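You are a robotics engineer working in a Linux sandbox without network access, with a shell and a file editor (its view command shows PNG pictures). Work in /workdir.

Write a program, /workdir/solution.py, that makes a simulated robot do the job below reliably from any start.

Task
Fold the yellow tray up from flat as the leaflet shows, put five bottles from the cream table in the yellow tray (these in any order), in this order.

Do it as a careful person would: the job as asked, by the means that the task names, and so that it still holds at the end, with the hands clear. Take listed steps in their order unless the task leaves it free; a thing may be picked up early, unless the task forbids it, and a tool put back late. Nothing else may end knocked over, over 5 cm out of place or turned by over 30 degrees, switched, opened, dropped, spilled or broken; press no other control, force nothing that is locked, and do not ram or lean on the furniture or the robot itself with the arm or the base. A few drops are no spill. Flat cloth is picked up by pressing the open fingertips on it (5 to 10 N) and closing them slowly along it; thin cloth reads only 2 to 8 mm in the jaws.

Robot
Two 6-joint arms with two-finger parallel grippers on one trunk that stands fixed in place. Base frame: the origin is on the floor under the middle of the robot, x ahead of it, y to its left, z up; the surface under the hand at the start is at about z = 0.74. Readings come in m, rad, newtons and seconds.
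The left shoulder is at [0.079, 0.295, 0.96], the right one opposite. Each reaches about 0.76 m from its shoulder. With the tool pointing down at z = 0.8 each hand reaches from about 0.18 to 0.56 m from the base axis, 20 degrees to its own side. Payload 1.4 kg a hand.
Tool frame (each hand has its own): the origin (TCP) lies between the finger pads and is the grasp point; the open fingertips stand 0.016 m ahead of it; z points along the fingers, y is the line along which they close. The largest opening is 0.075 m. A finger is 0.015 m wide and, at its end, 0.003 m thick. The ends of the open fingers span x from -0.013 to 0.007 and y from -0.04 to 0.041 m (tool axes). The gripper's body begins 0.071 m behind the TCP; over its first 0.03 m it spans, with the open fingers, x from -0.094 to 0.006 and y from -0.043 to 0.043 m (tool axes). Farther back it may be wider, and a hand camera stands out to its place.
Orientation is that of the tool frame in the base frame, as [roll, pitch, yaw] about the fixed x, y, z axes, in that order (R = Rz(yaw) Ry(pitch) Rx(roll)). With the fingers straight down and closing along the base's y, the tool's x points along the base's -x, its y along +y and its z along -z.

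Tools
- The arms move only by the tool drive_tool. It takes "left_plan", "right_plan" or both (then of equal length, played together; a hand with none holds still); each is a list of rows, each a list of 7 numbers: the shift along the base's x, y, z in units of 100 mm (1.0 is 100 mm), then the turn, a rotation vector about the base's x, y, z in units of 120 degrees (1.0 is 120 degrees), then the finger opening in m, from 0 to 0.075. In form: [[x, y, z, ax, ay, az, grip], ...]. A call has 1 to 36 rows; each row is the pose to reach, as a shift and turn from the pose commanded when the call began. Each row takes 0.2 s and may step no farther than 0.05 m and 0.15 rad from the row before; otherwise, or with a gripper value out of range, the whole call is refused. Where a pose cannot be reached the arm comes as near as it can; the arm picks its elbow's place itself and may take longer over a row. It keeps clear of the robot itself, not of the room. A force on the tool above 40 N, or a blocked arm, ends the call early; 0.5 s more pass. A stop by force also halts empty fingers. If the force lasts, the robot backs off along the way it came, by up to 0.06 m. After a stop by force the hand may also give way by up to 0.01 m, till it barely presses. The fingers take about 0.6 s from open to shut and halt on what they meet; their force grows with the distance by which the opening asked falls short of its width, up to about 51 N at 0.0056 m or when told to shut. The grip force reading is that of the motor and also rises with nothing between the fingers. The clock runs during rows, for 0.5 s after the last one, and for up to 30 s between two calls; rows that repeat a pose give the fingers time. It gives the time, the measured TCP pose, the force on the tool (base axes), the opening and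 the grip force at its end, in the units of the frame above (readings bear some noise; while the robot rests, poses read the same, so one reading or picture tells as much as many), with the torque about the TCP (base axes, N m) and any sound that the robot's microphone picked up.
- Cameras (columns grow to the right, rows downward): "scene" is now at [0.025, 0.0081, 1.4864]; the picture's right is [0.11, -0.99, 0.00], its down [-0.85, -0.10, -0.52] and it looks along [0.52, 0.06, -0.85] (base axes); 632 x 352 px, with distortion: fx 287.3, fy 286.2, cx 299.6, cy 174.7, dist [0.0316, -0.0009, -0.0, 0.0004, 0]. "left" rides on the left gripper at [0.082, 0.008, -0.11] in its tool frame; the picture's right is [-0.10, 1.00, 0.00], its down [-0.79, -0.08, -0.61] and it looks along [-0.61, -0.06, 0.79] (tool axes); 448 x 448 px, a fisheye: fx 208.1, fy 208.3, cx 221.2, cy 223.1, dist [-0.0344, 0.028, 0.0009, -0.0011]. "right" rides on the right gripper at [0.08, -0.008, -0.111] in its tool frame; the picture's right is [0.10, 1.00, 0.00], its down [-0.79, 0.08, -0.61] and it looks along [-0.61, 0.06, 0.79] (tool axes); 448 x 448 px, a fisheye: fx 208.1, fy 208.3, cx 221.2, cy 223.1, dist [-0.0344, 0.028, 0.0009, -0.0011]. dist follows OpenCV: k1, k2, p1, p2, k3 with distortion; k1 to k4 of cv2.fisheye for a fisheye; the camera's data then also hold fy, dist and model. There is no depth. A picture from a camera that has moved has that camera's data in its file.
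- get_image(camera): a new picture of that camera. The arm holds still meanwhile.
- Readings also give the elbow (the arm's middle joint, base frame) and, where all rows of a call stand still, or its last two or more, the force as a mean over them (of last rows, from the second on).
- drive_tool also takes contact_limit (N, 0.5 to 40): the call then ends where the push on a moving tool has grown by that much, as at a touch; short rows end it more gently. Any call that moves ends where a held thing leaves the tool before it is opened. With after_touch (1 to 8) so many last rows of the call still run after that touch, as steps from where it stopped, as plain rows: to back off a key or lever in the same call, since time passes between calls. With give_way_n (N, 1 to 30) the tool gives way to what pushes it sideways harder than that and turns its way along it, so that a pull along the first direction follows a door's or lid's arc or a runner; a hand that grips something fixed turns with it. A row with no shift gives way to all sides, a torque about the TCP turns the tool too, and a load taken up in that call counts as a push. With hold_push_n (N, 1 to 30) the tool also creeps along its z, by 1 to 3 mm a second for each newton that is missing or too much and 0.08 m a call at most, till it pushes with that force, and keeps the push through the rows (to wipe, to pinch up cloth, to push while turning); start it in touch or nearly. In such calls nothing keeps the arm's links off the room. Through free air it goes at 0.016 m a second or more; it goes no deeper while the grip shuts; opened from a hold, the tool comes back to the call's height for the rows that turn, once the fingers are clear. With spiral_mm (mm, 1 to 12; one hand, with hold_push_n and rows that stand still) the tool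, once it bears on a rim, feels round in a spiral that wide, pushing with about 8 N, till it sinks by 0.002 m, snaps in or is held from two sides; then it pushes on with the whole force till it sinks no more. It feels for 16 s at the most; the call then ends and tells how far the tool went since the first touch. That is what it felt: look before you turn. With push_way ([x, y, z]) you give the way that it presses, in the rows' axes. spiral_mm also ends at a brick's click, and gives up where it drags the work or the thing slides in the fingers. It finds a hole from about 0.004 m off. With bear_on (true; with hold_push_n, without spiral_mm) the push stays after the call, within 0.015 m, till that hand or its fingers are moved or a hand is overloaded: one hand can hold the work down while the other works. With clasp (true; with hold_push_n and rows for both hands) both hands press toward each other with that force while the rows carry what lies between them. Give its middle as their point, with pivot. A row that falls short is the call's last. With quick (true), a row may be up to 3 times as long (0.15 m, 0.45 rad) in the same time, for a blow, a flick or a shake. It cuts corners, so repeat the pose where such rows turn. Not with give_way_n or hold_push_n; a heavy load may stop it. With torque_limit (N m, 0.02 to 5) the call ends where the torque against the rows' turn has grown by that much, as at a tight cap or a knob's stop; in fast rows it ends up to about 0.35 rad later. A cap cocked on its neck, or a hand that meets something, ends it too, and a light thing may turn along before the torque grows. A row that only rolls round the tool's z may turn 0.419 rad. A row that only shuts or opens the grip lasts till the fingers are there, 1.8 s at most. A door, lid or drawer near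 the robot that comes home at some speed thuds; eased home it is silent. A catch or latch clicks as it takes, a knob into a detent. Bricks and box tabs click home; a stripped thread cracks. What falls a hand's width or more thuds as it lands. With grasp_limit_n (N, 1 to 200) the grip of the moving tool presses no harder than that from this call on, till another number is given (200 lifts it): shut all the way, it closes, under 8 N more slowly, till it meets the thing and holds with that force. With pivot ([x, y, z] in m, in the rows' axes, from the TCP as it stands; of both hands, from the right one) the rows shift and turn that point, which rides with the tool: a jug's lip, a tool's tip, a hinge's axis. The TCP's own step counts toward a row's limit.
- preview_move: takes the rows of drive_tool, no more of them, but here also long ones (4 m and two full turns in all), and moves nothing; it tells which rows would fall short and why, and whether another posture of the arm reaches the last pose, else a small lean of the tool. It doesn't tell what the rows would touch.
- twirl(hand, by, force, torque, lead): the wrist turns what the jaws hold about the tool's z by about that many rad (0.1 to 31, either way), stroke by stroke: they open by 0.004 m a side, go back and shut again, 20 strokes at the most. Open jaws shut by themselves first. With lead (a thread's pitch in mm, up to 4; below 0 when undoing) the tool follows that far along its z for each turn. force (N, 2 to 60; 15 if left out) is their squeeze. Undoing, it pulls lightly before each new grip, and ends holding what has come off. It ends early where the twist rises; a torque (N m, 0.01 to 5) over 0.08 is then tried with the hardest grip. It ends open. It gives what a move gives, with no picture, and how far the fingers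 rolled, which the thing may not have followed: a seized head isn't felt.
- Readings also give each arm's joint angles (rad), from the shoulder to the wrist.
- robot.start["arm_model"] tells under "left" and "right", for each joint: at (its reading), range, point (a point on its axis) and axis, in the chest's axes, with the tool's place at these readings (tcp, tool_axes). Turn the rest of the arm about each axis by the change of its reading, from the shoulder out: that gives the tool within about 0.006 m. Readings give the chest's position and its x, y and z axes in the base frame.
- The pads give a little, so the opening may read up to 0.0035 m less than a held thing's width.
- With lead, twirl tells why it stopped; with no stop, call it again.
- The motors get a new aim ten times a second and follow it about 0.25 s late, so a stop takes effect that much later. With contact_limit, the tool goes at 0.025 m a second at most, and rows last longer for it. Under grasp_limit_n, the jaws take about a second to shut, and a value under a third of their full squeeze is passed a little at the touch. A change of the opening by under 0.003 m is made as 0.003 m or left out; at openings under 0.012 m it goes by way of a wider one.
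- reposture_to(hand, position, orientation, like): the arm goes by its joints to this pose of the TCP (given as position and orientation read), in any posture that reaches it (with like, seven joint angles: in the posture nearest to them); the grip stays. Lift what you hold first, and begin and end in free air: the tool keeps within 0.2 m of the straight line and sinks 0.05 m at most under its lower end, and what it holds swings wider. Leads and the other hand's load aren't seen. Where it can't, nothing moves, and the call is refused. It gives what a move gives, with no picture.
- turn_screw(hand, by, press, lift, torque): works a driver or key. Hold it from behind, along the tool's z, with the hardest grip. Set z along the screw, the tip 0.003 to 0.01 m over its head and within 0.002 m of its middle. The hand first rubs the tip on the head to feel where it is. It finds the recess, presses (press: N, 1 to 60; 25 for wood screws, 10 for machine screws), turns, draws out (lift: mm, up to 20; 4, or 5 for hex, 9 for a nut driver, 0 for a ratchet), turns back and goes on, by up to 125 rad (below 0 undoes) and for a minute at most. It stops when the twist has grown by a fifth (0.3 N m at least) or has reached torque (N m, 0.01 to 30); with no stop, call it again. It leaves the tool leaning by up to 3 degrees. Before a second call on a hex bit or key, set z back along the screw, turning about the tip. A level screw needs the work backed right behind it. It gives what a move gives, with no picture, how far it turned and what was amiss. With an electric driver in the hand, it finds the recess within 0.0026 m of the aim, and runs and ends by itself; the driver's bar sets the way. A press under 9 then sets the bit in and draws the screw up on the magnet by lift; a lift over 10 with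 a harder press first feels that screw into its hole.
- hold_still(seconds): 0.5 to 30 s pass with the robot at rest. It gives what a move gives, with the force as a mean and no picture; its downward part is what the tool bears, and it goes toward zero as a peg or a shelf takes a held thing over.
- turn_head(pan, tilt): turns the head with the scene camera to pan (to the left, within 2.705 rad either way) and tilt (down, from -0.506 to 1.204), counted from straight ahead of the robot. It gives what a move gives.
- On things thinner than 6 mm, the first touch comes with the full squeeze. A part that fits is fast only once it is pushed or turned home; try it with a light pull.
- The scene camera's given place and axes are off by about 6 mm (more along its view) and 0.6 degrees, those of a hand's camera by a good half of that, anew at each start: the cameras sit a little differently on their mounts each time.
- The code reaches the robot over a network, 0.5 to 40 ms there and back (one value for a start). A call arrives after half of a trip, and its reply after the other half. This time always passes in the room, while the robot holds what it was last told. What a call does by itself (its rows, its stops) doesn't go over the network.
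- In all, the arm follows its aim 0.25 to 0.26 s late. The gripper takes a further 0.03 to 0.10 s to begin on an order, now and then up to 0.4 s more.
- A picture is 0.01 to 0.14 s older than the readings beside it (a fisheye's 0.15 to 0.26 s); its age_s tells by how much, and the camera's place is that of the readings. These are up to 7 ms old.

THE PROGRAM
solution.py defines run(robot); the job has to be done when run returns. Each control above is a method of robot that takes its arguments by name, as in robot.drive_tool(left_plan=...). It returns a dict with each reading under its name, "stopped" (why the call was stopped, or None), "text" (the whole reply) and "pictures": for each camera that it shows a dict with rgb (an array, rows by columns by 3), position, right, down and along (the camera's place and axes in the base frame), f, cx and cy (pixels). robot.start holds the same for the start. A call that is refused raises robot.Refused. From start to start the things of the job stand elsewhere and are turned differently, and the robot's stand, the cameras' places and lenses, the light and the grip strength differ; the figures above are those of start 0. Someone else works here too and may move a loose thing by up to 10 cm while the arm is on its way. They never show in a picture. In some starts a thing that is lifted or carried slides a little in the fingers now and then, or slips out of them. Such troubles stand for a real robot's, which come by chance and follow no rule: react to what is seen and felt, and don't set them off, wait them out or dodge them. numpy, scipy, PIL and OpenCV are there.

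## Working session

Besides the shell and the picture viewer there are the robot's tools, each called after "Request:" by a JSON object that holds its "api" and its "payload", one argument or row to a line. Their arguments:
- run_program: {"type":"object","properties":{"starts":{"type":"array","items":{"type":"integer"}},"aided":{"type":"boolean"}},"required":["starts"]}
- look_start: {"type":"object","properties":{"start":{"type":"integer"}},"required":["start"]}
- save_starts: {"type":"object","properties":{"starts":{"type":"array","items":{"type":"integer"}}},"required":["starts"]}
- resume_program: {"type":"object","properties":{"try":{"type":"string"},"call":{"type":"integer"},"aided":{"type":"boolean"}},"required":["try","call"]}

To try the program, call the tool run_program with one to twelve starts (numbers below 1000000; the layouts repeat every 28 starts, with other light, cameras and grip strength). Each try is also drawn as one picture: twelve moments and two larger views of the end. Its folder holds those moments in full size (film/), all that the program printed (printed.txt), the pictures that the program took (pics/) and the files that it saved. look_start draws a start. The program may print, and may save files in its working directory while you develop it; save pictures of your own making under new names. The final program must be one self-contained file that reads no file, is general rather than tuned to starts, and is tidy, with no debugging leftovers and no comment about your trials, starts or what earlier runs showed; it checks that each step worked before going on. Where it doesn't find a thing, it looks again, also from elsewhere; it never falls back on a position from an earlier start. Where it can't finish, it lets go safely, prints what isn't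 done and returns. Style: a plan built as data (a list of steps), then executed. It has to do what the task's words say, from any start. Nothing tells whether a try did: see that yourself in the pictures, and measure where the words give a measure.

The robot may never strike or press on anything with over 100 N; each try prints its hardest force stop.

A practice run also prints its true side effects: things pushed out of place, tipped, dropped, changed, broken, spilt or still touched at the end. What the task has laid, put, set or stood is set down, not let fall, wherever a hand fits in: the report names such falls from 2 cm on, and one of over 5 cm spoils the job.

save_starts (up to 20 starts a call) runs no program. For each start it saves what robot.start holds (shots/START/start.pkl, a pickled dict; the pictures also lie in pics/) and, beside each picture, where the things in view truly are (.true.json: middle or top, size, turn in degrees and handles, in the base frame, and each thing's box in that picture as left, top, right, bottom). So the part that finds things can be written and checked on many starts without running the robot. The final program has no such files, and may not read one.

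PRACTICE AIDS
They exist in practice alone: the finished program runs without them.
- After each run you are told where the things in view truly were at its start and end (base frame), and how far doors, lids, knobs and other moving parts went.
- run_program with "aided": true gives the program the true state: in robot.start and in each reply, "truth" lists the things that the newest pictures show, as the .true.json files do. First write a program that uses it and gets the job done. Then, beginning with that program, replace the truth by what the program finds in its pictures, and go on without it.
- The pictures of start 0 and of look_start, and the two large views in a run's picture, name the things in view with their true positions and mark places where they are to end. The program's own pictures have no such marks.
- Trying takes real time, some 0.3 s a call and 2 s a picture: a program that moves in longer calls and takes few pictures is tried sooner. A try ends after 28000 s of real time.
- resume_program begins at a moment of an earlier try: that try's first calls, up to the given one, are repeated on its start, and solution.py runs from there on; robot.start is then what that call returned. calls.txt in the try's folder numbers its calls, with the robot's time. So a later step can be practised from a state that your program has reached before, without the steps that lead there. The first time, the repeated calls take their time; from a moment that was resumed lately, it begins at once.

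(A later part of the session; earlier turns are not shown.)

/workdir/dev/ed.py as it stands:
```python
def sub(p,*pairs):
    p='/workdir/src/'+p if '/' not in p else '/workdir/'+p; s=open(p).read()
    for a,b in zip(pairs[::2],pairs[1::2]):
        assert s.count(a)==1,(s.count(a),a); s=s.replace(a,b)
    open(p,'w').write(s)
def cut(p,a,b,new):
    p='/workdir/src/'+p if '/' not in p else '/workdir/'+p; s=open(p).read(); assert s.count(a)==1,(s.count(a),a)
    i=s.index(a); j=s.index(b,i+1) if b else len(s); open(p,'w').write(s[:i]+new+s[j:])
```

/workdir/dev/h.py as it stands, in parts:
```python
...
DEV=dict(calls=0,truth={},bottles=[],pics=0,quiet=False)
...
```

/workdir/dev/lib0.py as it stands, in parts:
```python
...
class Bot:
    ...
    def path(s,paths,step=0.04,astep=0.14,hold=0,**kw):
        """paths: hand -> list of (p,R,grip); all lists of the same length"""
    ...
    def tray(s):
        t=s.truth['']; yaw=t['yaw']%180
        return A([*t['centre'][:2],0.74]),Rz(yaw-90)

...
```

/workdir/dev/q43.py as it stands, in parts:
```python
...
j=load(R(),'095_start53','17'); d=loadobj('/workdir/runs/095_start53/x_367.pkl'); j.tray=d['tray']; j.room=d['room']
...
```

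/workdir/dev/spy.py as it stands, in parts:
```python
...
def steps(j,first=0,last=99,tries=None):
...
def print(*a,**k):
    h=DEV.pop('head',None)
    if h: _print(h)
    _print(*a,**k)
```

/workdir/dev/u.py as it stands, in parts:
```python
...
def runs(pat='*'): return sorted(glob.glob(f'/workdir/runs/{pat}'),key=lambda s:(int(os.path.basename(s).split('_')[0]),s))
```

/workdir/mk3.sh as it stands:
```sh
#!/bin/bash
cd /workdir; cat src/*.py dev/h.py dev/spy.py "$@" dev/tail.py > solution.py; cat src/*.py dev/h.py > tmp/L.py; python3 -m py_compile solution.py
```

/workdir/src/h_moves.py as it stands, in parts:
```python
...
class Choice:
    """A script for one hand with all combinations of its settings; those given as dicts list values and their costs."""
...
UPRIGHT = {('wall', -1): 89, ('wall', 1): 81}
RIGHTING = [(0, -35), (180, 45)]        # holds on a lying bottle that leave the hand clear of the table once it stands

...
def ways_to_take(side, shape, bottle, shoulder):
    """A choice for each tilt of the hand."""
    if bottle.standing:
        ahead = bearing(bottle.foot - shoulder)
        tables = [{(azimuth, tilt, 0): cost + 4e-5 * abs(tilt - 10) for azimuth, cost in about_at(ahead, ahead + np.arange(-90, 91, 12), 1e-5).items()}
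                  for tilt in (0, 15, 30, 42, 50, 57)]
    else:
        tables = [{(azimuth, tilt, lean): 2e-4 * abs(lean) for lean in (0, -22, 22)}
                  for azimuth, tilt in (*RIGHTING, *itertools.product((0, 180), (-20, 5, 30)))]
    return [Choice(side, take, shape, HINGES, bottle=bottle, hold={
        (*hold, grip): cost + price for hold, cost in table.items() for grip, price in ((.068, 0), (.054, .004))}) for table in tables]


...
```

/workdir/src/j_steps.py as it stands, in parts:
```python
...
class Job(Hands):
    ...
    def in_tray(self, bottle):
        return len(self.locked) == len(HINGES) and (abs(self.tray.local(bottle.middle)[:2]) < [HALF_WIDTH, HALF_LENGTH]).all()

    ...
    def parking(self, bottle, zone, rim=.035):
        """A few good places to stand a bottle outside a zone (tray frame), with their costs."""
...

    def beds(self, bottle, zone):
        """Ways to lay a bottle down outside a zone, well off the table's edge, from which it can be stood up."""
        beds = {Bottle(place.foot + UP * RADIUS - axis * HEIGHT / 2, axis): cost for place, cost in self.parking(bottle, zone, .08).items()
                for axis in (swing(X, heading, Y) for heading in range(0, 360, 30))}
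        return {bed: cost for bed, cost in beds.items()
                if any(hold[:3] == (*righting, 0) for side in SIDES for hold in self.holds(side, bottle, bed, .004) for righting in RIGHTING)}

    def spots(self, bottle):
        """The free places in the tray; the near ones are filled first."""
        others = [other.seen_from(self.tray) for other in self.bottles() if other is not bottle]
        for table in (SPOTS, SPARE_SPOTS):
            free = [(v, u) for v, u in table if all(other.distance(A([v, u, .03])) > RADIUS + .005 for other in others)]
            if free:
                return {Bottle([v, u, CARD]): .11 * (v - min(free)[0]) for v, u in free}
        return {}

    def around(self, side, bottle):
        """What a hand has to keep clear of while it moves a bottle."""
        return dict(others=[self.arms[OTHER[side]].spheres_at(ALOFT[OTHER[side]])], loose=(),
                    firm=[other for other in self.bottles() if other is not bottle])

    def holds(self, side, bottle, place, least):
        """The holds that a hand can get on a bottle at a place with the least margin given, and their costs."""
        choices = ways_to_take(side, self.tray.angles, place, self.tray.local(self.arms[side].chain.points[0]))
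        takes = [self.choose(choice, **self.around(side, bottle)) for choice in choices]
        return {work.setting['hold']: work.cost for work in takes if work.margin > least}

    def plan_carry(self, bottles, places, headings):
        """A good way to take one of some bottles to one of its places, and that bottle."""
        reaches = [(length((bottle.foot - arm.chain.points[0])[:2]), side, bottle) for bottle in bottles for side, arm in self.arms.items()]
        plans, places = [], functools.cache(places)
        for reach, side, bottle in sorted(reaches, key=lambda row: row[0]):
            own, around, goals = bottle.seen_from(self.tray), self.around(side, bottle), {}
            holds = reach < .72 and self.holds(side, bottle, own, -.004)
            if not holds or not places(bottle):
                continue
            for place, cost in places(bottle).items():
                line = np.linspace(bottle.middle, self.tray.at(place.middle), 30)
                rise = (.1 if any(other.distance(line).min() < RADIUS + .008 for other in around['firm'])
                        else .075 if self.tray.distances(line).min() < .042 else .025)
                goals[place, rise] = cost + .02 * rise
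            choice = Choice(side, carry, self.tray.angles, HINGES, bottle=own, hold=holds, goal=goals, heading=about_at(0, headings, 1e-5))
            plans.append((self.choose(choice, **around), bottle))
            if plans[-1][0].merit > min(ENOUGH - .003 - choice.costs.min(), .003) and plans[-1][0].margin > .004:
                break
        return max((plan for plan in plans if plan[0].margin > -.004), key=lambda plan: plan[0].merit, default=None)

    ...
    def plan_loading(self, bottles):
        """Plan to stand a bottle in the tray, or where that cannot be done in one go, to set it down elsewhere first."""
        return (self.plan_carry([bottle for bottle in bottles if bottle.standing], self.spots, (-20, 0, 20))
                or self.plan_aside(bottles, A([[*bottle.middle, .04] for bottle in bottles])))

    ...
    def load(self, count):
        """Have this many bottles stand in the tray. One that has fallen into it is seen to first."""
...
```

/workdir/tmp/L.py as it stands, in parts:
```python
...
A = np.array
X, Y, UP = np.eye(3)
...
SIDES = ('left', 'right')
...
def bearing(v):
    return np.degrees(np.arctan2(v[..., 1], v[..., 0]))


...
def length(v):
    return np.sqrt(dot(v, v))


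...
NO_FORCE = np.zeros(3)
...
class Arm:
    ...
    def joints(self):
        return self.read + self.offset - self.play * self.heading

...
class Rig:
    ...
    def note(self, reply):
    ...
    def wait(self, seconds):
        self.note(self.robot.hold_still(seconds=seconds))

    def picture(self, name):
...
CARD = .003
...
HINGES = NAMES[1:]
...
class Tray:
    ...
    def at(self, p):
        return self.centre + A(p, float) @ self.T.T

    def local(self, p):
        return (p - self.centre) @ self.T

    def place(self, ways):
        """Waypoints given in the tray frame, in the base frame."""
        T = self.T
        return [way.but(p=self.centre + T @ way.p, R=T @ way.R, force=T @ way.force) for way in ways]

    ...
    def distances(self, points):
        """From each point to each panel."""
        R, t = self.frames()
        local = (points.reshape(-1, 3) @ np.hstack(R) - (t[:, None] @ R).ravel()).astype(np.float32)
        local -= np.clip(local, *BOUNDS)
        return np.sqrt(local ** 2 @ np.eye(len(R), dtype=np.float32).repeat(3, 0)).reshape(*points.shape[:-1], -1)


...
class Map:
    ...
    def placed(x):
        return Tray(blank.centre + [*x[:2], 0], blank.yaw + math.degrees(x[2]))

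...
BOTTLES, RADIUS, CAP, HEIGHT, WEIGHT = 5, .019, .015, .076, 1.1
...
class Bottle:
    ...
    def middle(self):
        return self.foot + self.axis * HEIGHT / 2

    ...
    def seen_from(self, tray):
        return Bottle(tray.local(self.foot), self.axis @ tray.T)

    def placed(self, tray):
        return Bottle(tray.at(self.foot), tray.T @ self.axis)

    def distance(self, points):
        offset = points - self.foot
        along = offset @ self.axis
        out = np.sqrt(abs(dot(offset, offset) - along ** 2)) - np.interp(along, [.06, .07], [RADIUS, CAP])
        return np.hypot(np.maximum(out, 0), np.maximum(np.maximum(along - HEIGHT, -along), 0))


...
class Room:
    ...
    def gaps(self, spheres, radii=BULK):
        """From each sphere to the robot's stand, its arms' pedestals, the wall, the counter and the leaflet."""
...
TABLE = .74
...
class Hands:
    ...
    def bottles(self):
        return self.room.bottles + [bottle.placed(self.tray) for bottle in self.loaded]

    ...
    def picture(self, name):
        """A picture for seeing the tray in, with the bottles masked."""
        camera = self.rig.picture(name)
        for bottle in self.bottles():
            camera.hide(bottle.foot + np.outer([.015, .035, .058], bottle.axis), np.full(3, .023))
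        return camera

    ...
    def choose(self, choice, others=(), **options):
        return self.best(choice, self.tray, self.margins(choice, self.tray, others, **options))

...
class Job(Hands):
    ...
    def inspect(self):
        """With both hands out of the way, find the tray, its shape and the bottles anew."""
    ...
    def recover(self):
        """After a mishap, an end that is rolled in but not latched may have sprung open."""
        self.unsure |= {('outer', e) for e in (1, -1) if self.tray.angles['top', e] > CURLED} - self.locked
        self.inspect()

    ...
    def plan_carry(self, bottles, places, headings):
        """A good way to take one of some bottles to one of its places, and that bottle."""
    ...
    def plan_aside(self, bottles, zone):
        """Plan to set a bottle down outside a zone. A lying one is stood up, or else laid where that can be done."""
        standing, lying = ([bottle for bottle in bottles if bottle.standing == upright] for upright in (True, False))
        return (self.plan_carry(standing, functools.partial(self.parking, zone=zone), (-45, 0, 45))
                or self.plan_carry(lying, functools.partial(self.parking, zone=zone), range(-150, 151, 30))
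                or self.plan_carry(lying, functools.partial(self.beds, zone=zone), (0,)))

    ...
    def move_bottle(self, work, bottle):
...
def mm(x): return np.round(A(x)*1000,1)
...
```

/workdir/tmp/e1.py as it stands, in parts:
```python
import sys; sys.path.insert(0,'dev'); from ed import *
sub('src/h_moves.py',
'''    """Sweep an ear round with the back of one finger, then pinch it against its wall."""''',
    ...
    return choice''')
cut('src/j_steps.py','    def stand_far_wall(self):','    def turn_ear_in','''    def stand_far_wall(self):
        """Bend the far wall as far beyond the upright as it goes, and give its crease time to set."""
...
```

```bash
cd /workdir; python3 - <<'E'
import sys; sys.path.insert(0,'dev')
from ed import *
sub('h_moves.py','RIGHTING = [(0, -35), (180, 45)] ','RIGHTING = [(0, -34), (180, 45)] ','''                  for azimuth, tilt in (*RIGHTING, *itertools.product((0, 180), (-20, 5, 30)))]''','''                  for azimuth, tilt in (*RIGHTING, (0, -15), (0, 5), (0, 25), (0, 45), (180, -34), (180, -15), (180, 5), (180, 25))]''')
cut('j_steps.py','    def beds','    def spots','''    def beds(self, bottle, zone):
        """Ways to lay a bottle down outside a zone, well off the table's edge; best are those from which it can be stood up."""
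        def righted(bed):
            holds = {(*hold, 0, .068): 0 for hold in RIGHTING}
            return any(self.choose(Choice(side, take, self.tray.angles, HINGES, bottle=bed, hold=holds), **self.around(side, bottle)).margin > 0
                       for side in SIDES)

        beds = {Bottle(place.foot + UP * RADIUS - axis * HEIGHT / 2, axis): cost for place, cost in self.parking(bottle, zone, .08).items()
                for axis in (swing(X, heading, Y) for heading in range(0, 360, 24))}
        return {bed: cost + .015 * (not righted(bed)) for bed, cost in beds.items()}

''')
cut('j_steps.py','    def holds','    def plan_carry','')
sub('j_steps.py','''            holds = reach < .72 and self.holds(side, bottle, own, -.004)
''','''            takes = [self.choose(choice, **around) for choice in ways_to_take(side, self.tray.angles, own, self.tray.local(self.arms[side].chain.points[0]))]
            holds = {work.setting['hold']: work.cost for work in takes if work.margin > -.004}
''','''        for reach, side, bottle in sorted(reaches, key=lambda row: row[0]):''','''        for _, side, bottle in sorted((row for row in reaches if row[0] < .72), key=lambda row: row[0]):''')
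E
./mk3.sh dev/z3.py; python3 dev/q43.py
cat > dev/q46.py <<'E'
# random lying bottles: can they be loaded?
exec(open('/workdir/dev/u.py').read())
exec(open('/workdir/dev/spy.py').read().split('_track=track')[0])
class R:
    class Refused(Exception): pass
rng=np.random.default_rng(int(sys.argv[1])); bad=0; N=int(sys.argv[2]); where=sys.argv[3]
rs=[os.path.basename(r) for r in runs('09[45]*') if os.path.exists(r+'/ck_17.pkl')]
for n in range(N):
    run=rs[rng.integers(len(rs))]; ck=rng.choice(['14','15','16','17']); j=load(R(),run,ck); j.zone=j.zone[:0]; j.hold=None
    j.room.bottles.pop(rng.integers(len(j.room.bottles)))
    for _ in range(1000):
        ax=swing(X,rng.uniform(0,360),Y)
        m=A([rng.uniform(j.room.near+.02,.66),rng.uniform(j.room.right+.02,j.room.left-.02),TABLE+RADIUS]) if where=='table' else j.tray.at([rng.uniform(-.05,.05),rng.uniform(-.09,.09),RADIUS+CARD])
        b=Bottle(m-ax*.038,ax); pts=b.foot+np.outer([.019,.038,.057],ax)
        if j.in_tray(b)==(where!='table') and j.tray.distances(pts).min()>.0185 and j.room.gaps(pts,.019).min()>0 and all(o.distance(pts).min()>.019 for o in j.bottles()): break
    j.room.bottles.append(b); log=[]; t=time.time(); ok=False; b0=b
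    for k in range(5):
        p=j.plan_loading([b])
        if not p: break
        w,b=p; tg=w.setting['goal'][0]; j.room.bottles.remove(b); log.append('%s%s:%d%s'%(w.side[0],np.round(w.setting['hold'][:3]).astype(int).tolist(),w.margin*1000,'S' if tg.standing else 'L'))
        b=tg.placed(j.tray); j.room.bottles.append(b)
        if j.in_tray(b): ok=True; break
    bad+=not ok
    print('OK ' if ok else 'BAD',run,ck,b0.middle[:2].round(2),int(bearing(b0.axis)),'L%.2f R%.2f'%(j.room.left-b0.middle[1],b0.middle[1]-j.room.right),'own',mm(b0.seen_from(j.tray).middle[:2]).round(),int(bearing(b0.seen_from(j.tray).axis)),' '.join(log),'%.0fs'%(time.time()-t),flush=True)
print('bad',bad,'of',N)
E
(python3 dev/q46.py 1 30 table > tmp/a.txt &  python3 dev/q46.py 2 30 tray > tmp/b.txt; wait); cat tmp/a.txt tmp/b.txt
```

```text
[(array([ 0.4474, -0.1354,  0.759 ]), array([ 0.1907, -0.9817,  0.    ]))]
right carry {'hold': [0.0, 45.0, 0.0, 0.068], 'goal': ([-0.04, -0.192, 0.019], 'L0', 0.025), 'heading': 0.0} m4 3.0s
right carry {'hold': [0.0, 5.0, 0.0, 0.068], 'goal': ([-0.027, -0.287, 0.019], 'L24', 0.025), 'heading': 0.0} m8 5.8s
right carry {'hold': [0.0, 5.0, 0.0, 0.068], 'goal': ([-0.04, -0.192, 0.019], 'L0', 0.025), 'heading': 0.0} m5 4.3s
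right carry {'hold': [0.0, 5.0, 0.0, 0.068], 'goal': ([-0.027, -0.287, 0.019], 'L24', 0.025), 'heading': 0.0} m8 4.0s
right carry {'hold': [0.0, 5.0, 0.0, 0.068], 'goal': ([-0.04, -0.192, 0.019], 'L0', 0.025), 'heading': 0.0} m5 3.2s
OK  094_start82 16 [0.64 0.04] 51 L0.53 R0.25 own [230. -29.] 67 r[0, 45, -22]:-3L r[0, -15, 22]:8L r[180, 45, 0]:8S r[30, 30, 0]:5S 12s
BAD 095_start75 17 [0.57 0.07] 9 L0.36 R0.42 own [148.   4.] -6  0s
OK  094_start58 17 [ 0.48 -0.14] 48 L0.61 R0.17 own [ 120. -207.] 68 r[0, 5, 0]:8L r[180, 45, 0]:8S r[25, 30, 0]:-1S 6s
OK  094_start55 16 [0.65 0.2 ] -6 L0.23 R0.56 own [115. 195.] -3 l[0, 45, 0]:8L l[0, 5, 0]:8L l[0, -34, 0]:2S l[3, 30, 0]:5S 6s
BAD 094_start55 16 [0.65 0.05] 57 L0.38 R0.41 own [128.  39.] 61  0s
OK  094_start51 15 [0.59 0.27] -135 L0.31 R0.48 own [115. 176.] -119 l[180, 45, 22]:1S l[11, 0, 0]:8S 1s
OK  095_start59 17 [0.52 0.44] 22 L0.13 R0.65 own [ 32. 304.] 39 l[0, 25, 0]:8L l[0, -34, 0]:2S l[25, 0, 0]:7S 5s
OK  094_start45 16 [0.36 0.38] -88 L0.15 R0.63 own [-131.  230.] -72 l[0, -15, 0]:8L l[180, 45, 0]:8S l[24, 0, 0]:6S 8s
OK  094_start51 14 [0.42 0.41] -76 L0.17 R0.62 own [-91. 267.] -60 l[0, -34, 0]:2S l[36, 0, 0]:7S 3s
OK  094_start56 14 [0.61 0.37] -52 L0.11 R0.67 own [108. 296.] -36 l[0, 5, 22]:8L l[0, 5, 0]:8L l[180, 45, 0]:5S l[22, 15, 0]:7S 7s
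OK  094_start42 15 [0.41 0.2 ] 98 L0.29 R0.50 own [-88. 158.] 101 l[180, 45, 0]:8S l[-11, 15, 0]:5S 3s
OK  094_start51 16 [0.43 0.29] 101 L0.29 R0.50 own [-51. 152.] 117 l[180, 45, 0]:8S l[24, 0, 0]:6S 3s
OK  095_start60 17 [0.46 0.19] -37 L0.33 R0.46 own [ 34. 155.] -41 l[0, 25, -22]:6L l[0, -34, 0]:2S l[-3, 15, 0]:3S 5s
OK  095_start59 17 [ 0.53 -0.01] -41 L0.58 R0.20 own [ 169. -127.] -24 r[0, 5, 22]:8L l[180, 45, 0]:7S l[-39, 0, 0]:7S 14s
BAD 094_start40 16 [ 0.59 -0.19] 76 L0.72 R0.07 own [ 262. -241.] 93  1s
OK  095_start59 17 [0.52 0.09] 38 L0.48 R0.30 own [130. -34.] 54 l[0, 25, 0]:3L r[180, 45, 0]:8S l[-35, 0, 0]:5S 12s
OK  094_start40 16 [0.61 0.24] 155 L0.30 R0.49 own [152. 171.] 172 l[180, 45, 0]:8S l[8, 0, 0]:7S 1s
OK  095_start52 14 [ 0.52 -0.1 ] 123 L0.62 R0.17 own [ 143. -180.] 138 l[180, 45, 22]:-3S r[44, 15, 0]:7S 3s
OK  095_start57 17 [ 0.37 -0.14] 87 L0.72 R0.08 own [  24. -290.] 92 r[0, -34, 0]:2S r[28, 0, 0]:6S l[-49, 30, 0]:0S 4s
BAD 095_start69 15 [0.55 0.1 ] 151 L0.43 R0.36 own [112.  20.] 168  1s
OK  095_start59 14 [0.55 0.08] -57 L0.49 R0.29 own [167. -32.] -40 l[0, 25, 22]:5L r[180, 45, 22]:8S l[-39, 0, 0]:7S 5s
OK  094_start51 15 [0.59 0.4 ] -10 L0.18 R0.61 own [ 78. 304.] 5 l[0, 25, 0]:8L l[180, 45, 0]:8S l[11, 0, 0]:8S 7s
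OK  094_start56 16 [0.63 0.23] -145 L0.25 R0.53 own [171. 167.] -129 l[180, 25, 22]:0L l[180, 45, 0]:8S l[23, 0, 0]:6S 5s
OK  094_start56 16 [ 0.39 -0.19] 175 L0.67 R0.12 own [  45. -298.] -168 r[180, 45, 0]:8S l[-38, 30, 0]:5S 3s
OK  094_start42 17 [0.48 0.29] -77 L0.19 R0.60 own [-21. 257.] -74 l[0, -34, 0]:-3S l[7, 15, 0]:4S 4s
BAD 095_start46 17 [0.65 0.06] 53 L0.47 R0.32 own [180.  77.] 83  0s
OK  095_start49 16 [0.39 0.21] -55 L0.22 R0.57 own [-104.  207.] -37 l[0, 5, 0]:8L l[180, 45, 0]:8S l[-9, 15, 0]:5S 8s
BAD 095_start53 14 [0.62 0.11] 83 L0.48 R0.31 own [139.  19.] 90  0s
BAD 094_start58 17 [0.57 0.09] -134 L0.38 R0.41 own [124.  46.] -115  0s
OK  095_start90 16 [ 0.64 -0.13] 142 L0.61 R0.17 own [ 246. -131.] 160 r[0, -34, 0]:-1S r[22, 15, 0]:5S 3s
bad 7 of 30
BAD 095_start60 15 [0.45 0.05] 98 L0.47 R0.31 own [16. 11.] 94  3s
BAD 094_start55 15 [0.54 0.  ] 155 L0.43 R0.36 own [ 17. -14.] 159  0s
BAD 094_start45 16 [0.46 0.13] -115 L0.40 R0.39 own [35. 26.] -98  1s
OK  095_start90 15 [0.44 0.06] 35 L0.42 R0.36 own [-5. -2.] 53 r[0, 25, 22]:3L r[180, 45, 0]:8S r[31, 15, 0]:7S 5s
BAD 095_start50 16 [0.42 0.13] -31 L0.34 R0.44 own [24. 69.] -37  1s
BAD 095_start46 17 [0.42 0.1 ] -111 L0.42 R0.37 own [-40.   7.] -81  1s
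OK  094_start43 14 [0.44 0.09] 17 L0.31 R0.47 own [16. 69.] 0 l[0, 45, 22]:0L l[180, 45, 0]:2S l[-21, 0, 0]:7S 7s
BAD 095_start46 15 [0.43 0.09] 92 L0.44 R0.35 own [-23.  -4.] 123  1s
OK  095_start52 15 [0.45 0.11] 8 L0.40 R0.38 own [18. 13.] 23 l[0, 5, 0]:-2L r[180, 45, 0]:8S r[35, 15, 0]:7S 5s
BAD 095_start60 17 [ 0.47 -0.02] -23 L0.55 R0.24 own [ 31. -64.] -27  0s
OK  094_start45 14 [0.44 0.09] 92 L0.44 R0.35 own [ 26. -24.] 109 r[0, 25, -22]:5L l[180, 45, 0]:4S r[48, 15, 0]:7S 5s
OK  094_start40 15 [0.42 0.1 ] -9 L0.43 R0.36 own [ 18. -11.] 6 l[0, 25, 0]:0L r[180, 45, 0]:8S l[-43, 0, 0]:8S 6s
OK  095_start60 14 [0.45 0.1 ] -103 L0.42 R0.37 own [27. 66.] -109 l[0, 5, 22]:0L l[0, -34, 0]:2S l[-21, 0, 0]:7S 6s
BAD 095_start53 14 [0.44 0.06] -147 L0.53 R0.26 own [-32. -53.] -141  1s
BAD 095_start90 17 [0.5  0.11] 58 L0.37 R0.41 own [43. 62.] 76  0s
OK  095_start52 14 [0.41 0.09] -169 L0.42 R0.36 own [-19. -22.] -154 l[180, 5, 0]:5L l[0, -34, 0]:2S l[20, 0, 0]:7S 5s
BAD 095_start49 16 [0.49 0.01] -114 L0.42 R0.37 own [46. 43.] -97  2s
BAD 095_start53 17 [0.48 0.1 ] 24 L0.49 R0.30 own [ 0. -6.] 30  1s
BAD 094_start55 15 [0.51 0.01] 121 L0.42 R0.37 own [-14.  -8.] 125  1s
BAD 094_start58 17 [0.41 0.09] -75 L0.38 R0.41 own [-20.  -7.] -55  0s
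BAD 094_start82 15 [0.44 0.1 ] -95 L0.46 R0.32 own [ 16. -16.] -80  1s
BAD 094_start51 17 [0.48 0.17] 69 L0.41 R0.38 own [33. 54.] 85  1s
BAD 094_start44 16 [0.37 0.12] -151 L0.47 R0.32 own [-23.  11.] -154  1s
OK  094_start56 15 [0.42 0.11] -72 L0.36 R0.42 own [-9.  1.] -56 l[0, 25, -22]:5L l[0, 5, -22]:8L l[0, 5, 0]:8L l[180, 45, 0]:2S l[21, 15, 0]:5S 13s
OK  094_start56 14 [0.46 0.12] -51 L0.36 R0.43 own [28. 19.] -35 l[0, 25, 22]:2L r[180, 45, 0]:8S r[53, 15, 0]:7S 11s
OK  095_start60 15 [0.43 0.03] -15 L0.49 R0.30 own [-6. -5.] -19 l[0, 5, -22]:-3L l[180, 45, 0]:8S l[9, 15, 0]:5S 8s
BAD 095_start90 17 [0.49 0.07] 88 L0.41 R0.37 own [40. 17.] 106  0s
BAD 095_start53 15 [0.51 0.14] 65 L0.44 R0.34 own [31. 41.] 72  1s
BAD 094_start58 16 [0.4  0.11] 52 L0.36 R0.43 own [-39.   8.] 72  3s
BAD 094_start42 15 [0.47 0.04] -140 L0.44 R0.34 own [-12.   4.] -137  0s
bad 20 of 30
```

```bash
cd /workdir; python3 - <<'E'
import sys; sys.path.insert(0,'dev')
from ed import *
sub('j_steps.py','''        return {bed: cost + .015 * (not righted(bed)) for bed, cost in beds.items()}
''','''        good = list(filter(righted, beds))
        return {bed: cost + .006 * (bed not in good) + .004 * min((length(bed.axis - other.axis) for other in good), default=0)
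                for bed, cost in beds.items()}
''')
sub('h_moves.py','''((.068, 0), (.054, .004))}) for table''','''((.068, 0), (.054, .004), (.047, .008))}) for table''')
E
./mk3.sh dev/z3.py; python3 dev/q43.py;  (python3 dev/q46.py 3 30 table > tmp/a.txt &  python3 dev/q46.py 2 30 tray > tmp/b.txt; wait); grep -i bad tmp/a.txt; tail -1 tmp/b.txt; grep CHECKPOINT runs/095_start79/out.txt runs/095_start53/out.txt | tail -5
```

```text
[(array([ 0.4474, -0.1354,  0.759 ]), array([ 0.1907, -0.9817,  0.    ]))]
right carry {'hold': [0.0, 45.0, 0.0, 0.068], 'goal': ([-0.027, -0.221, 0.019], 'L48', 0.025), 'heading': 0.0} m4 5.0s
right carry {'hold': [0.0, 5.0, 0.0, 0.068], 'goal': ([0.111, -0.225, 0.019], 'L144', 0.025), 'heading': 0.0} m3 8.3s
right carry {'hold': [180.0, 25.0, 0.0, 0.068], 'goal': ([0.031, -0.234, 0.019], 'L144', 0.025), 'heading': 0.0} m5 7.4s
right carry {'hold': [180.0, 45.0, 0.0, 0.068], 'goal': ([-0.037, -0.277, 0.0], 'S', 0.025), 'heading': 120} m8 1.6s
left carry {'hold': [-75.476, 30.0, 0.0, 0.068], 'goal': ([0.0, 0.0, 0.003], 'S', 0.1), 'heading': 0.0} m-2 0.9s
BAD 095_start53 16 [0.56 0.04] 74 L0.54 R0.24 own [ 92. -60.] 81  9s
BAD 095_start59 15 [0.49 0.1 ] 99 L0.47 R0.32 own [ 99. -27.] 116  5s
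BAD 095_start49 17 [ 0.59 -0.05] -166 L0.47 R0.31 own [163.  22.] -150  1s
BAD 095_start75 15 [0.5  0.36] 81 L0.07 R0.72 own [169. 312.] 63  0s
bad 4 of 30
bad 20 of 30
runs/095_start53/out.txt:CHECKPOINT 13 call 310
runs/095_start53/out.txt:CHECKPOINT 14 call 319
runs/095_start53/out.txt:CHECKPOINT 15 call 328
runs/095_start53/out.txt:CHECKPOINT 16 call 337
runs/095_start53/out.txt:CHECKPOINT 17 call 345
```

```bash
cd /workdir; cat >> dev/h.py <<'E'
def resync(j,call):
    j.rig.note(j.rig.robot.start); DEV['calls']=call
    for a in j.arms.values(): a.order=a.read; a.goal=a.joints(); a.force=NO_FORCE; a.in_step=False; a.grip=a.width
E
cat > dev/zr.py <<'E'
def run(robot):
    j=load(robot,'095_start79','0'); resync(j,48); DEV['loud']=True; DEV['keep']=True; DEV['tries']=2; j.recover(); steps(j,1,1)
E
./mk3.sh dev/zr.py; cat dev/tail.py
```

```text
_run=run
def run(robot):
    f=io.StringIO(); t0=time.process_time()
    with contextlib.redirect_stdout(f):
        try: _run(Spy(robot))
        except Exception: print(traceback.format_exc()[-1100:])
        print('cpu %.0f s'%(time.process_time()-t0))
    open('out.txt','w').write(f.getvalue())
```

Request:
{"api": "resume_program", "payload": {
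  "try": "095_start79",
  "call": 48,
  "aided": true
}}

```text
start 79: the program ran to its end; ended at 398 s after 75 calls; force stops 0; side effects: none; picture: runs/096_start79/film.png
truly, at the start (base frame, m): yellow tray middle [0.553, 0.248, 0.741], turned 63.0 degrees; bottle middle [0.458, 0.464, 0.778], turned -107.0 degrees; yellow tray inside top [0.549, 0.25, 0.743], turned 63.0 degrees; bottle middle [0.639, 0.47, 0.778], turned 113.0 degrees; bottle middle [0.531, 0.491, 0.778], turned 14.0 degrees; bottle middle [0.485, -0.09, 0.778], turned -147.0 degrees; bottle middle [0.682, 0.025, 0.778], turned -123.0 degrees; yellow tray back wall middle [0.469, 0.29, 0.741], turned to 0.0 degrees (shut 90.0, open 0.0); yellow tray left back ear middle [0.407, 0.164, 0.741], turned to 0.0 degrees (shut 90.0, open 0.0); yellow tray left inner wall middle [0.466, 0.077, 0.741], turned to 0.0 degrees (shut 90.0, open 0.0); yellow tray left wall top middle [0.478, 0.101, 0.741], turned to 0.0 degrees (shut 90.0, open 0.0); yellow tray right back ear middle [0.534, 0.415, 0.741], turned to 0.0 degrees (shut 90.0, open 0.0); yellow tray left outer wall middle [0.491, 0.125, 0.741], turned to 0.0 degrees (shut 90.0, open 0.0); yellow tray left front ear middle [0.571, 0.081, 0.741], turned to 0.0 degrees (shut 90.0, open 0.0); yellow tray right outer wall middle [0.614, 0.371, 0.741], turned to 0.0 degrees (shut 90.0, open 0.0); deer card middle [0.403, -0.302, 0.824], turned -90.0 degrees
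truly, at the end (base frame, m): yellow tray middle [0.55, 0.244, 0.742], turned 63.0 degrees; bottle middle [0.417, 0.346, 0.778], turned -149.0 degrees; yellow tray inside top [0.546, 0.246, 0.743], turned 63.0 degrees; bottle middle [0.392, -0.046, 0.778], turned -127.0 degrees; bottle middle [0.572, -0.068, 0.778], turned 77.0 degrees; bottle middle [0.485, -0.09, 0.778], turned -147.0 degrees; bottle middle [0.682, 0.025, 0.778], turned -123.0 degrees; deer card middle [0.403, -0.302, 0.824], turned -90.0 degrees; fish card middle [0.465, -0.38, 0.824], turned -90.0 degrees; yellow tray left back ear middle [0.41, 0.157, 0.756], turned to 0.0 degrees (shut 90.0, open 0.0); yellow tray back wall middle [0.472, 0.283, 0.757], turned to 40.5 degrees (shut 90.0, open 0.0); car card middle [0.521, -0.458, 0.824], turned -90.0 degrees; yellow tray left outer wall middle [0.488, 0.121, 0.742], turned to 0.0 degrees (shut 90.0, open 0.0); yellow tray left wall top middle [0.476, 0.097, 0.742], turned to 0.5 degrees (shut 90.0, open 0.0); yellow tray left inner wall middle [0.464, 0.073, 0.742], turned to -0.0 degrees (shut 90.0, open 0.0); yellow tray right back ear middle [0.544, 0.396, 0.771], turned to 39.6 degrees (shut 90.0, open 0.0)
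truly, parts that move: yellow tray back wall turns from 90 (shut) to 0 (open) degrees: 0 at the start, 0 to 78.2 on the way, 40.5 at the end; yellow tray left back ear turns from 90 (shut) to 0 (open) degrees: 0 at the start, 0 to 0 on the way, 0 at the end; yellow tray left inner wall turns from 90 (shut) to 0 (open) degrees: 0 at the start, 0 to 0 on the way, -0 at the end; yellow tray left wall top turns from 90 (shut) to 0 (open) degrees: 0 at the start, 0 to 0.5 on the way, 0.5 at the end; yellow tray right back ear turns from 90 (shut) to 0 (open) degrees: 0 at the start, 0 to 68.7 on the way, 39.6 at the end; yellow tray left outer wall turns from 90 (shut) to 0 (open) degrees: 0 at the start, -0.1 to 0 on the way, 0 at the end; yellow tray left front ear turns from 90 (shut) to 0 (open) degrees: 0 at the start, 0 to 0.8 on the way, 0.8 at the end; yellow tray right outer wall turns from 90 (shut) to 0 (open) degrees: 0 at the start, 0 to 0 on the way, 0 at the end
```

```bash
cd /workdir; cut -c1-190 runs/096_start79/out.txt | head -60
```

```text
  fit 53 OK [[136, 131], [180, 156], [180, 156]] moved [1.4 0.9] -0.0  | 
  bottles [[0.49, -0.1], [0.43, 0.34], [0.69, 0.02], [0.65, 0.47], [0.58, 0.48, 'L']]
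## 1 crease the near wall t=150.5
  place (0.56 0.24 -27) -> (0.45 0.20 18) margin 1
  place (0.45 0.20 18) -> (0.45 0.20 18) margin 5
  place (0.45 0.20 18) -> (0.45 0.09 -18) margin 5
 > 53 left carry {'hold': [36.907, 42.0, 0.0, 0.068], 'goal': ([0.162, -0.273, 0.0], 'S', 0.075), 'heading': 0.0} m4 [0.653 0.468] 
   go 56 lag [-0.4  0.5  1.6] f [ 0.2  0.1 -0.3] w 0.0687 
   go 57 lag [-0.7  1.2 -0.5] f [-0.8 -0.8  1. ] w 0.0372 
   go 58 lag [-1.  -1.   0.6] f [-0.6  0.2  1.9] w 0.0372 
   go 59 lag [-3.7 -1.5 -0.6] f [-0.5  0.2 -0.8] w 0.0372 
   go 60 lag [-2.9 -1.5 -9.5] f [-1.7  0.3  2.5] w 0.0519 
 > 60 left carry {'hold': [180.0, 45.0, 22.0, 0.054], 'goal': ([-0.008, -0.337, 0.0], 'S', 0.075), 'heading': 90} m-1 [0.585 0.483] LYING
   go 63 lag [-3.2 -0.2  4.1] f [0.6 0.2 0.3] w 0.055 
   go 64 lag [-1.2 -0.2  2.6] f [0.2 0.  0.4] w 0.0382 
   go 65 lag [ 0.1 -0.1 -1.1] f [-0.   0.1  1.3] w 0.0382 
   go 66 lag [ -5.1   0.2 -11.8] f [-0.2  0.9  0.2] w 0.0381 
   go 67 lag [-2.3 -1.3 -3.8] f [0.  0.7 0.8] w 0.0518 
 > 68 right pin {'v': -0.04, 'u': -0.14, 'tilt': 10, 'lean': 25} m8
  fit 71 OK [[174, 153]] moved [-2.4 -1.4] -0.6  | 
   go 72 lag [ 0.2 -4.1 -3.3] f [ -0.2  -0.1 -12.9] w 0.0 
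 > 72 left flick {'tilt': 22} m8
  fit 74 OK [[172, 138]] moved [-1.3 -0. ] -0.1  | 
   go 75 lag [-0.5  1.   1. ] f [-0.  -0.1  0.1] w 0.0743 
  fit 76 OK [[149, 109]] moved [-0.4  0.4] -0.0  | 
  fit 78 OK [[149, 105]] moved [0.6 0.5] -0.0  | 
  fit 80 OK [[151, 110]] moved [-0.4 -1.7] -0.3  | 
  fit 82 OK [[152, 110]] moved [-0.4  1. ] -0.1  | 
  landed [-0.   1.2  1. ]
   go 83 lag [-1.5 -0.4  0.4] f [ 0.2  0.1 -0.2] w 0.0743 e-+=13
  fit 85 OK [[167, 135], [108, 103]] moved [ 2.4 -0.5] 0.7 w-=-1 e-+=13 | 0 13
 > 85 left stroke {'top': 35, 'tilt': 55} m-1
  fit 87 OK [[137, 111]] moved [-0.9  0.6] -0.0  | 
   go 88 lag [ 2.6  5.9 10.7] f [ 0.9 -0.5 -2.3] w 0.002 e-+=68
   go 89 lag [5.7 6.4 7.2] f [-0.8 -0.6 -3.7] w 0.002 
   go 91 lag [-1.1 -1.4 -2.4] f [ 0.1  0.1 -0. ] w 0.04 w-=15 e-+=37
  fit 93 OK [[168, 141], [115, 108]] moved [ 1.1 -0.2] -0.0 w-=14 e-+=38 | 15 37
 > 93 left stroke {'top': 50, 'tilt': 55} m8
  fit 95 OK [[162, 129]] moved [-1.5  0.2] 0.2  | 
   go 96 lag [0.6 5.4 3.5] f [ 0.7 -0.6 -1. ] w 0.0022 e-+=69
   go 97 lag [1.  4.5 2.8] f [-0.2 -0.5 -3.4] w 0.0022 
   go 99 lag [-0.8  0.5 -1.9] f [ 0.2 -0.1  0.2] w 0.0402 w-=22 e-+=39
  fit 101 OK [[121, 99], [111, 106]] moved [0.3 0.9] 0.1 w-=20 e-+=38 | 22 39
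 > 101 left stroke {'top': 65, 'tilt': 60} m5
  fit 103 OK [[171, 148]] moved [-0.9 -1.3] -0.1  | 
   go 104 lag [2.  5.5 3.8] f [-0.  -0.6 -0.7] w 0.0021 e-+=69
   go 105 lag [1.9 4.6 2.6] f [-0.7 -0.6 -1.2] w 0.0021 
   go 107 lag [-1.2 -0.2 -1.5] f [ 0.1 -0.1 -0.2] w 0.04 w-=32 e-+=40
  fit 109 OK [[106, 87], [109, 105]] moved [1.4 2. ] 0.3 w-=30 e-+=41 | 32 40
 > 109 left stroke {'top': 75, 'tilt': 60} m7
  fit 111 OK [[160, 140]] moved [ 1.1 -0. ] 0.0  | 
   go 112 lag [-1.5  1.4 -1.3] f [-0.5 -0.5  1. ] w 0.0021 e-+=67
   go 113 lag [-2.1  1.1  0.2] f [ 1.   0.1 -6.4] w 0.0022 w-=78
   go 115 lag [ 0.5  1.1 -1.1] f [-0.4 -0.3  0.3] w 0.04 w-=40 e-+=40
  fit 117 OK [[132, 105], [106, 102]] moved [-0.3  0.1] -0.2 w-=39 e-+=40 | 40 40
  fit 123 OK [[138, 132], [171, 158], [171, 157]] moved [-0.9 -4.8] 0.2  | 
  bottles [[0.49, -0.1], [0.43, 0.34], [0.58, -0.07], [0.4, -0.05], [0.69, 0.02]]
CHECKPOINT 1 call 123
ALL DONE t 398.0 mishaps 0
cpu 49 s
```

View /workdir/runs/096_start79/film.png

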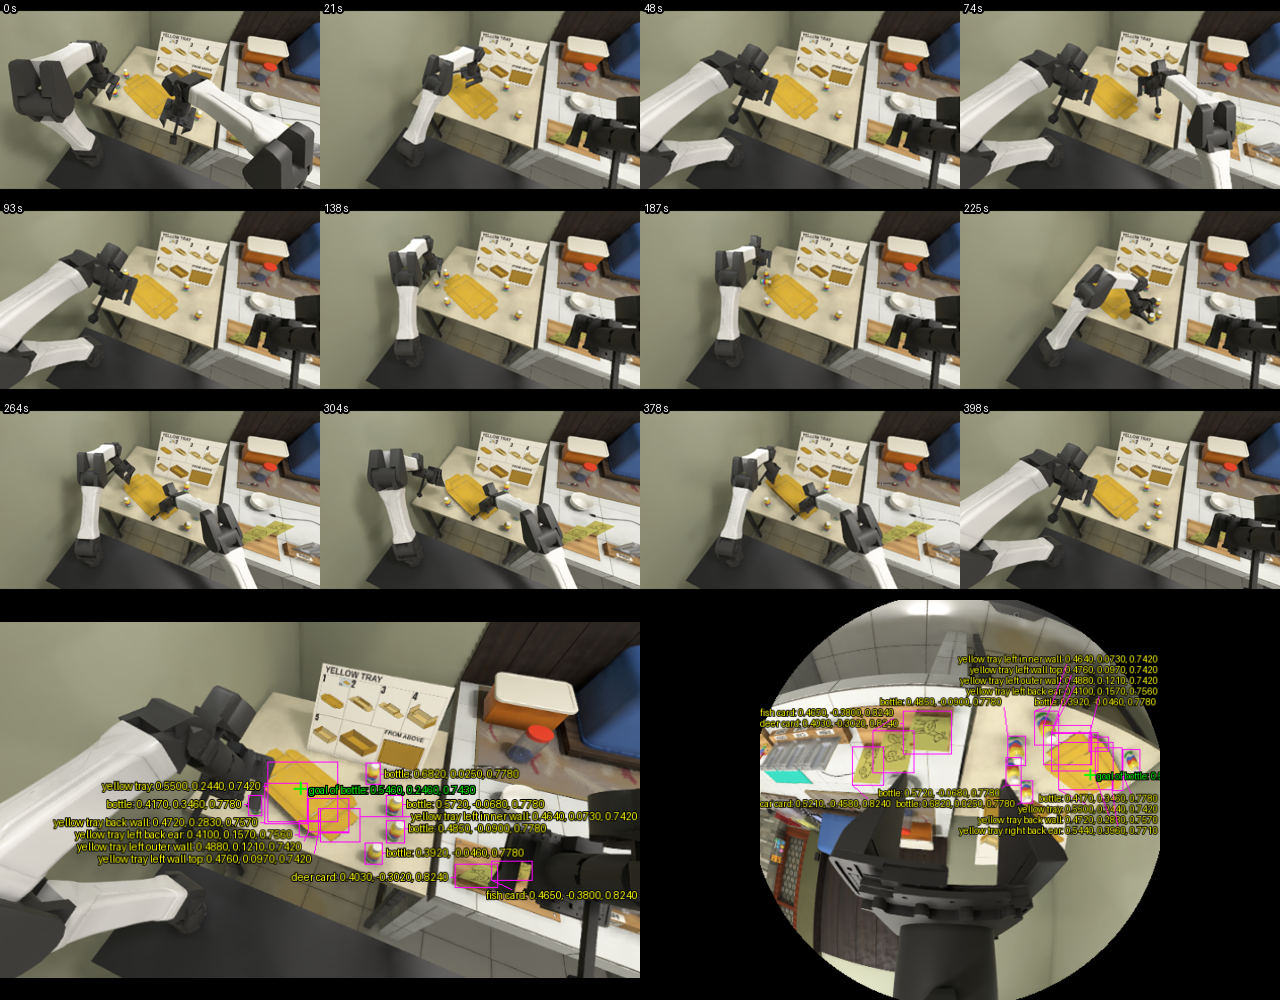

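```bash
cd /workdir; cat > dev/zr.py <<'E'
def run(robot):
    j=load(robot,'095_start79','0'); resync(j,48); DEV['loud']=True; DEV['keep']=True; DEV['tries']=2; j.recover()
    def show(): print('  TRUE',[(np.round(t['centre'],3).tolist()) for t in DEV['bottles'] if t['centre'][2]<.77])
    for k in range(4):
        ly=[b for b in j.room.bottles if not b.standing]
        z=A([[*ly[0].middle,.04]])
        p=j.plan_carry(ly,functools.partial(j.beds,zone=z),(0,))
        if not p: 
            print('no plan'); 
            n=[min((b for b in j.room.bottles if b.standing),key=lambda b:b.distance(ly[0].middle))]; j.move_bottle(*j.plan_aside(n,A([[*ly[0].middle,.15]]))); continue
        j.move_bottle(*p); print('  meant',j.room.bottles[-1].middle.round(3),int(bearing(j.room.bottles[-1].axis))); 
        j.rig.picture(p[0].side); show(); j.rig.wait(5); j.rig.picture(p[0].side); show(); j.inspect(); show(); print('  seen',[(b.middle.round(3),int(bearing(b.axis))) for b in j.room.bottles if not b.standing])
    for k in range(3):
        ly=[b for b in j.room.bottles if not b.standing]
        if not ly: break
        j.move_bottle(*j.plan_aside(ly,A([[*ly[0].middle,.04]])))
    j.inspect(); show()
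E
./mk3.sh dev/zr.py
```

```text
(no output)
```

Request:
{"api": "resume_program", "payload": {
  "try": "095_start79",
  "call": 48,
  "aided": true
}}

```text
start 79: the program ran to its end; ended at 337 s after 72 calls; force stops 0; side effects: none; picture: runs/097_start79/film.png
truly, at the start (base frame, m): yellow tray middle [0.553, 0.248, 0.741], turned 63.0 degrees; bottle middle [0.458, 0.464, 0.778], turned -107.0 degrees; yellow tray inside top [0.549, 0.25, 0.743], turned 63.0 degrees; bottle middle [0.639, 0.47, 0.778], turned 113.0 degrees; bottle middle [0.531, 0.491, 0.778], turned 14.0 degrees; bottle middle [0.485, -0.09, 0.778], turned -147.0 degrees; bottle middle [0.682, 0.025, 0.778], turned -123.0 degrees; yellow tray back wall middle [0.469, 0.29, 0.741], turned to 0.0 degrees (shut 90.0, open 0.0); yellow tray left back ear middle [0.407, 0.164, 0.741], turned to 0.0 degrees (shut 90.0, open 0.0); yellow tray left inner wall middle [0.466, 0.077, 0.741], turned to 0.0 degrees (shut 90.0, open 0.0); yellow tray left wall top middle [0.478, 0.101, 0.741], turned to 0.0 degrees (shut 90.0, open 0.0); yellow tray right back ear middle [0.534, 0.415, 0.741], turned to 0.0 degrees (shut 90.0, open 0.0); yellow tray left outer wall middle [0.491, 0.125, 0.741], turned to 0.0 degrees (shut 90.0, open 0.0); yellow tray left front ear middle [0.571, 0.081, 0.741], turned to 0.0 degrees (shut 90.0, open 0.0); yellow tray right outer wall middle [0.614, 0.371, 0.741], turned to 0.0 degrees (shut 90.0, open 0.0); deer card middle [0.403, -0.302, 0.824], turned -90.0 degrees
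truly, at the end (base frame, m): yellow tray middle [0.554, 0.249, 0.742], turned 63.0 degrees; bottle middle [0.417, 0.346, 0.778], turned -149.0 degrees; yellow tray inside top [0.55, 0.25, 0.743], turned 63.0 degrees; bottle middle [0.373, 0.292, 0.778], turned -56.0 degrees; bottle middle [0.639, 0.47, 0.778], turned 113.0 degrees; bottle middle [0.485, -0.09, 0.778], turned -147.0 degrees; bottle middle [0.682, 0.025, 0.778], turned -123.0 degrees; deer card middle [0.403, -0.302, 0.824], turned -90.0 degrees; fish card middle [0.465, -0.38, 0.824], turned -90.0 degrees; yellow tray left back ear middle [0.408, 0.166, 0.742], turned to 0.0 degrees (shut 90.0, open 0.0); yellow tray back wall middle [0.471, 0.291, 0.742], turned to 0.1 degrees (shut 90.0, open 0.0); car card middle [0.521, -0.458, 0.824], turned -90.0 degrees; yellow tray left outer wall middle [0.491, 0.126, 0.742], turned to 0.0 degrees (shut 90.0, open 0.0); yellow tray left wall top middle [0.478, 0.102, 0.742], turned to -0.0 degrees (shut 90.0, open 0.0); yellow tray left inner wall middle [0.466, 0.078, 0.742], turned to -0.0 degrees (shut 90.0, open 0.0); yellow tray right back ear middle [0.536, 0.416, 0.742], turned to -0.0 degrees (shut 90.0, open 0.0)
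truly, parts that move: yellow tray back wall turns from 90 (shut) to 0 (open) degrees: 0 at the start, 0 to 0.1 on the way, 0.1 at the end; yellow tray left back ear turns from 90 (shut) to 0 (open) degrees: 0 at the start, 0 to 0 on the way, 0 at the end; yellow tray left inner wall turns from 90 (shut) to 0 (open) degrees: 0 at the start, 0 to 0 on the way, -0 at the end; yellow tray left wall top turns from 90 (shut) to 0 (open) degrees: 0 at the start, 0 to 0 on the way, -0 at the end; yellow tray right back ear turns from 90 (shut) to 0 (open) degrees: 0 at the start, 0 to 0.1 on the way, -0 at the end; yellow tray left outer wall turns from 90 (shut) to 0 (open) degrees: 0 at the start, 0 to 0 on the way, 0 at the end; yellow tray left front ear turns from 90 (shut) to 0 (open) degrees: 0 at the start, 0 to 0 on the way, 0 at the end; yellow tray right outer wall turns from 90 (shut) to 0 (open) degrees: 0 at the start, 0 to 0 on the way, -0 at the end
```

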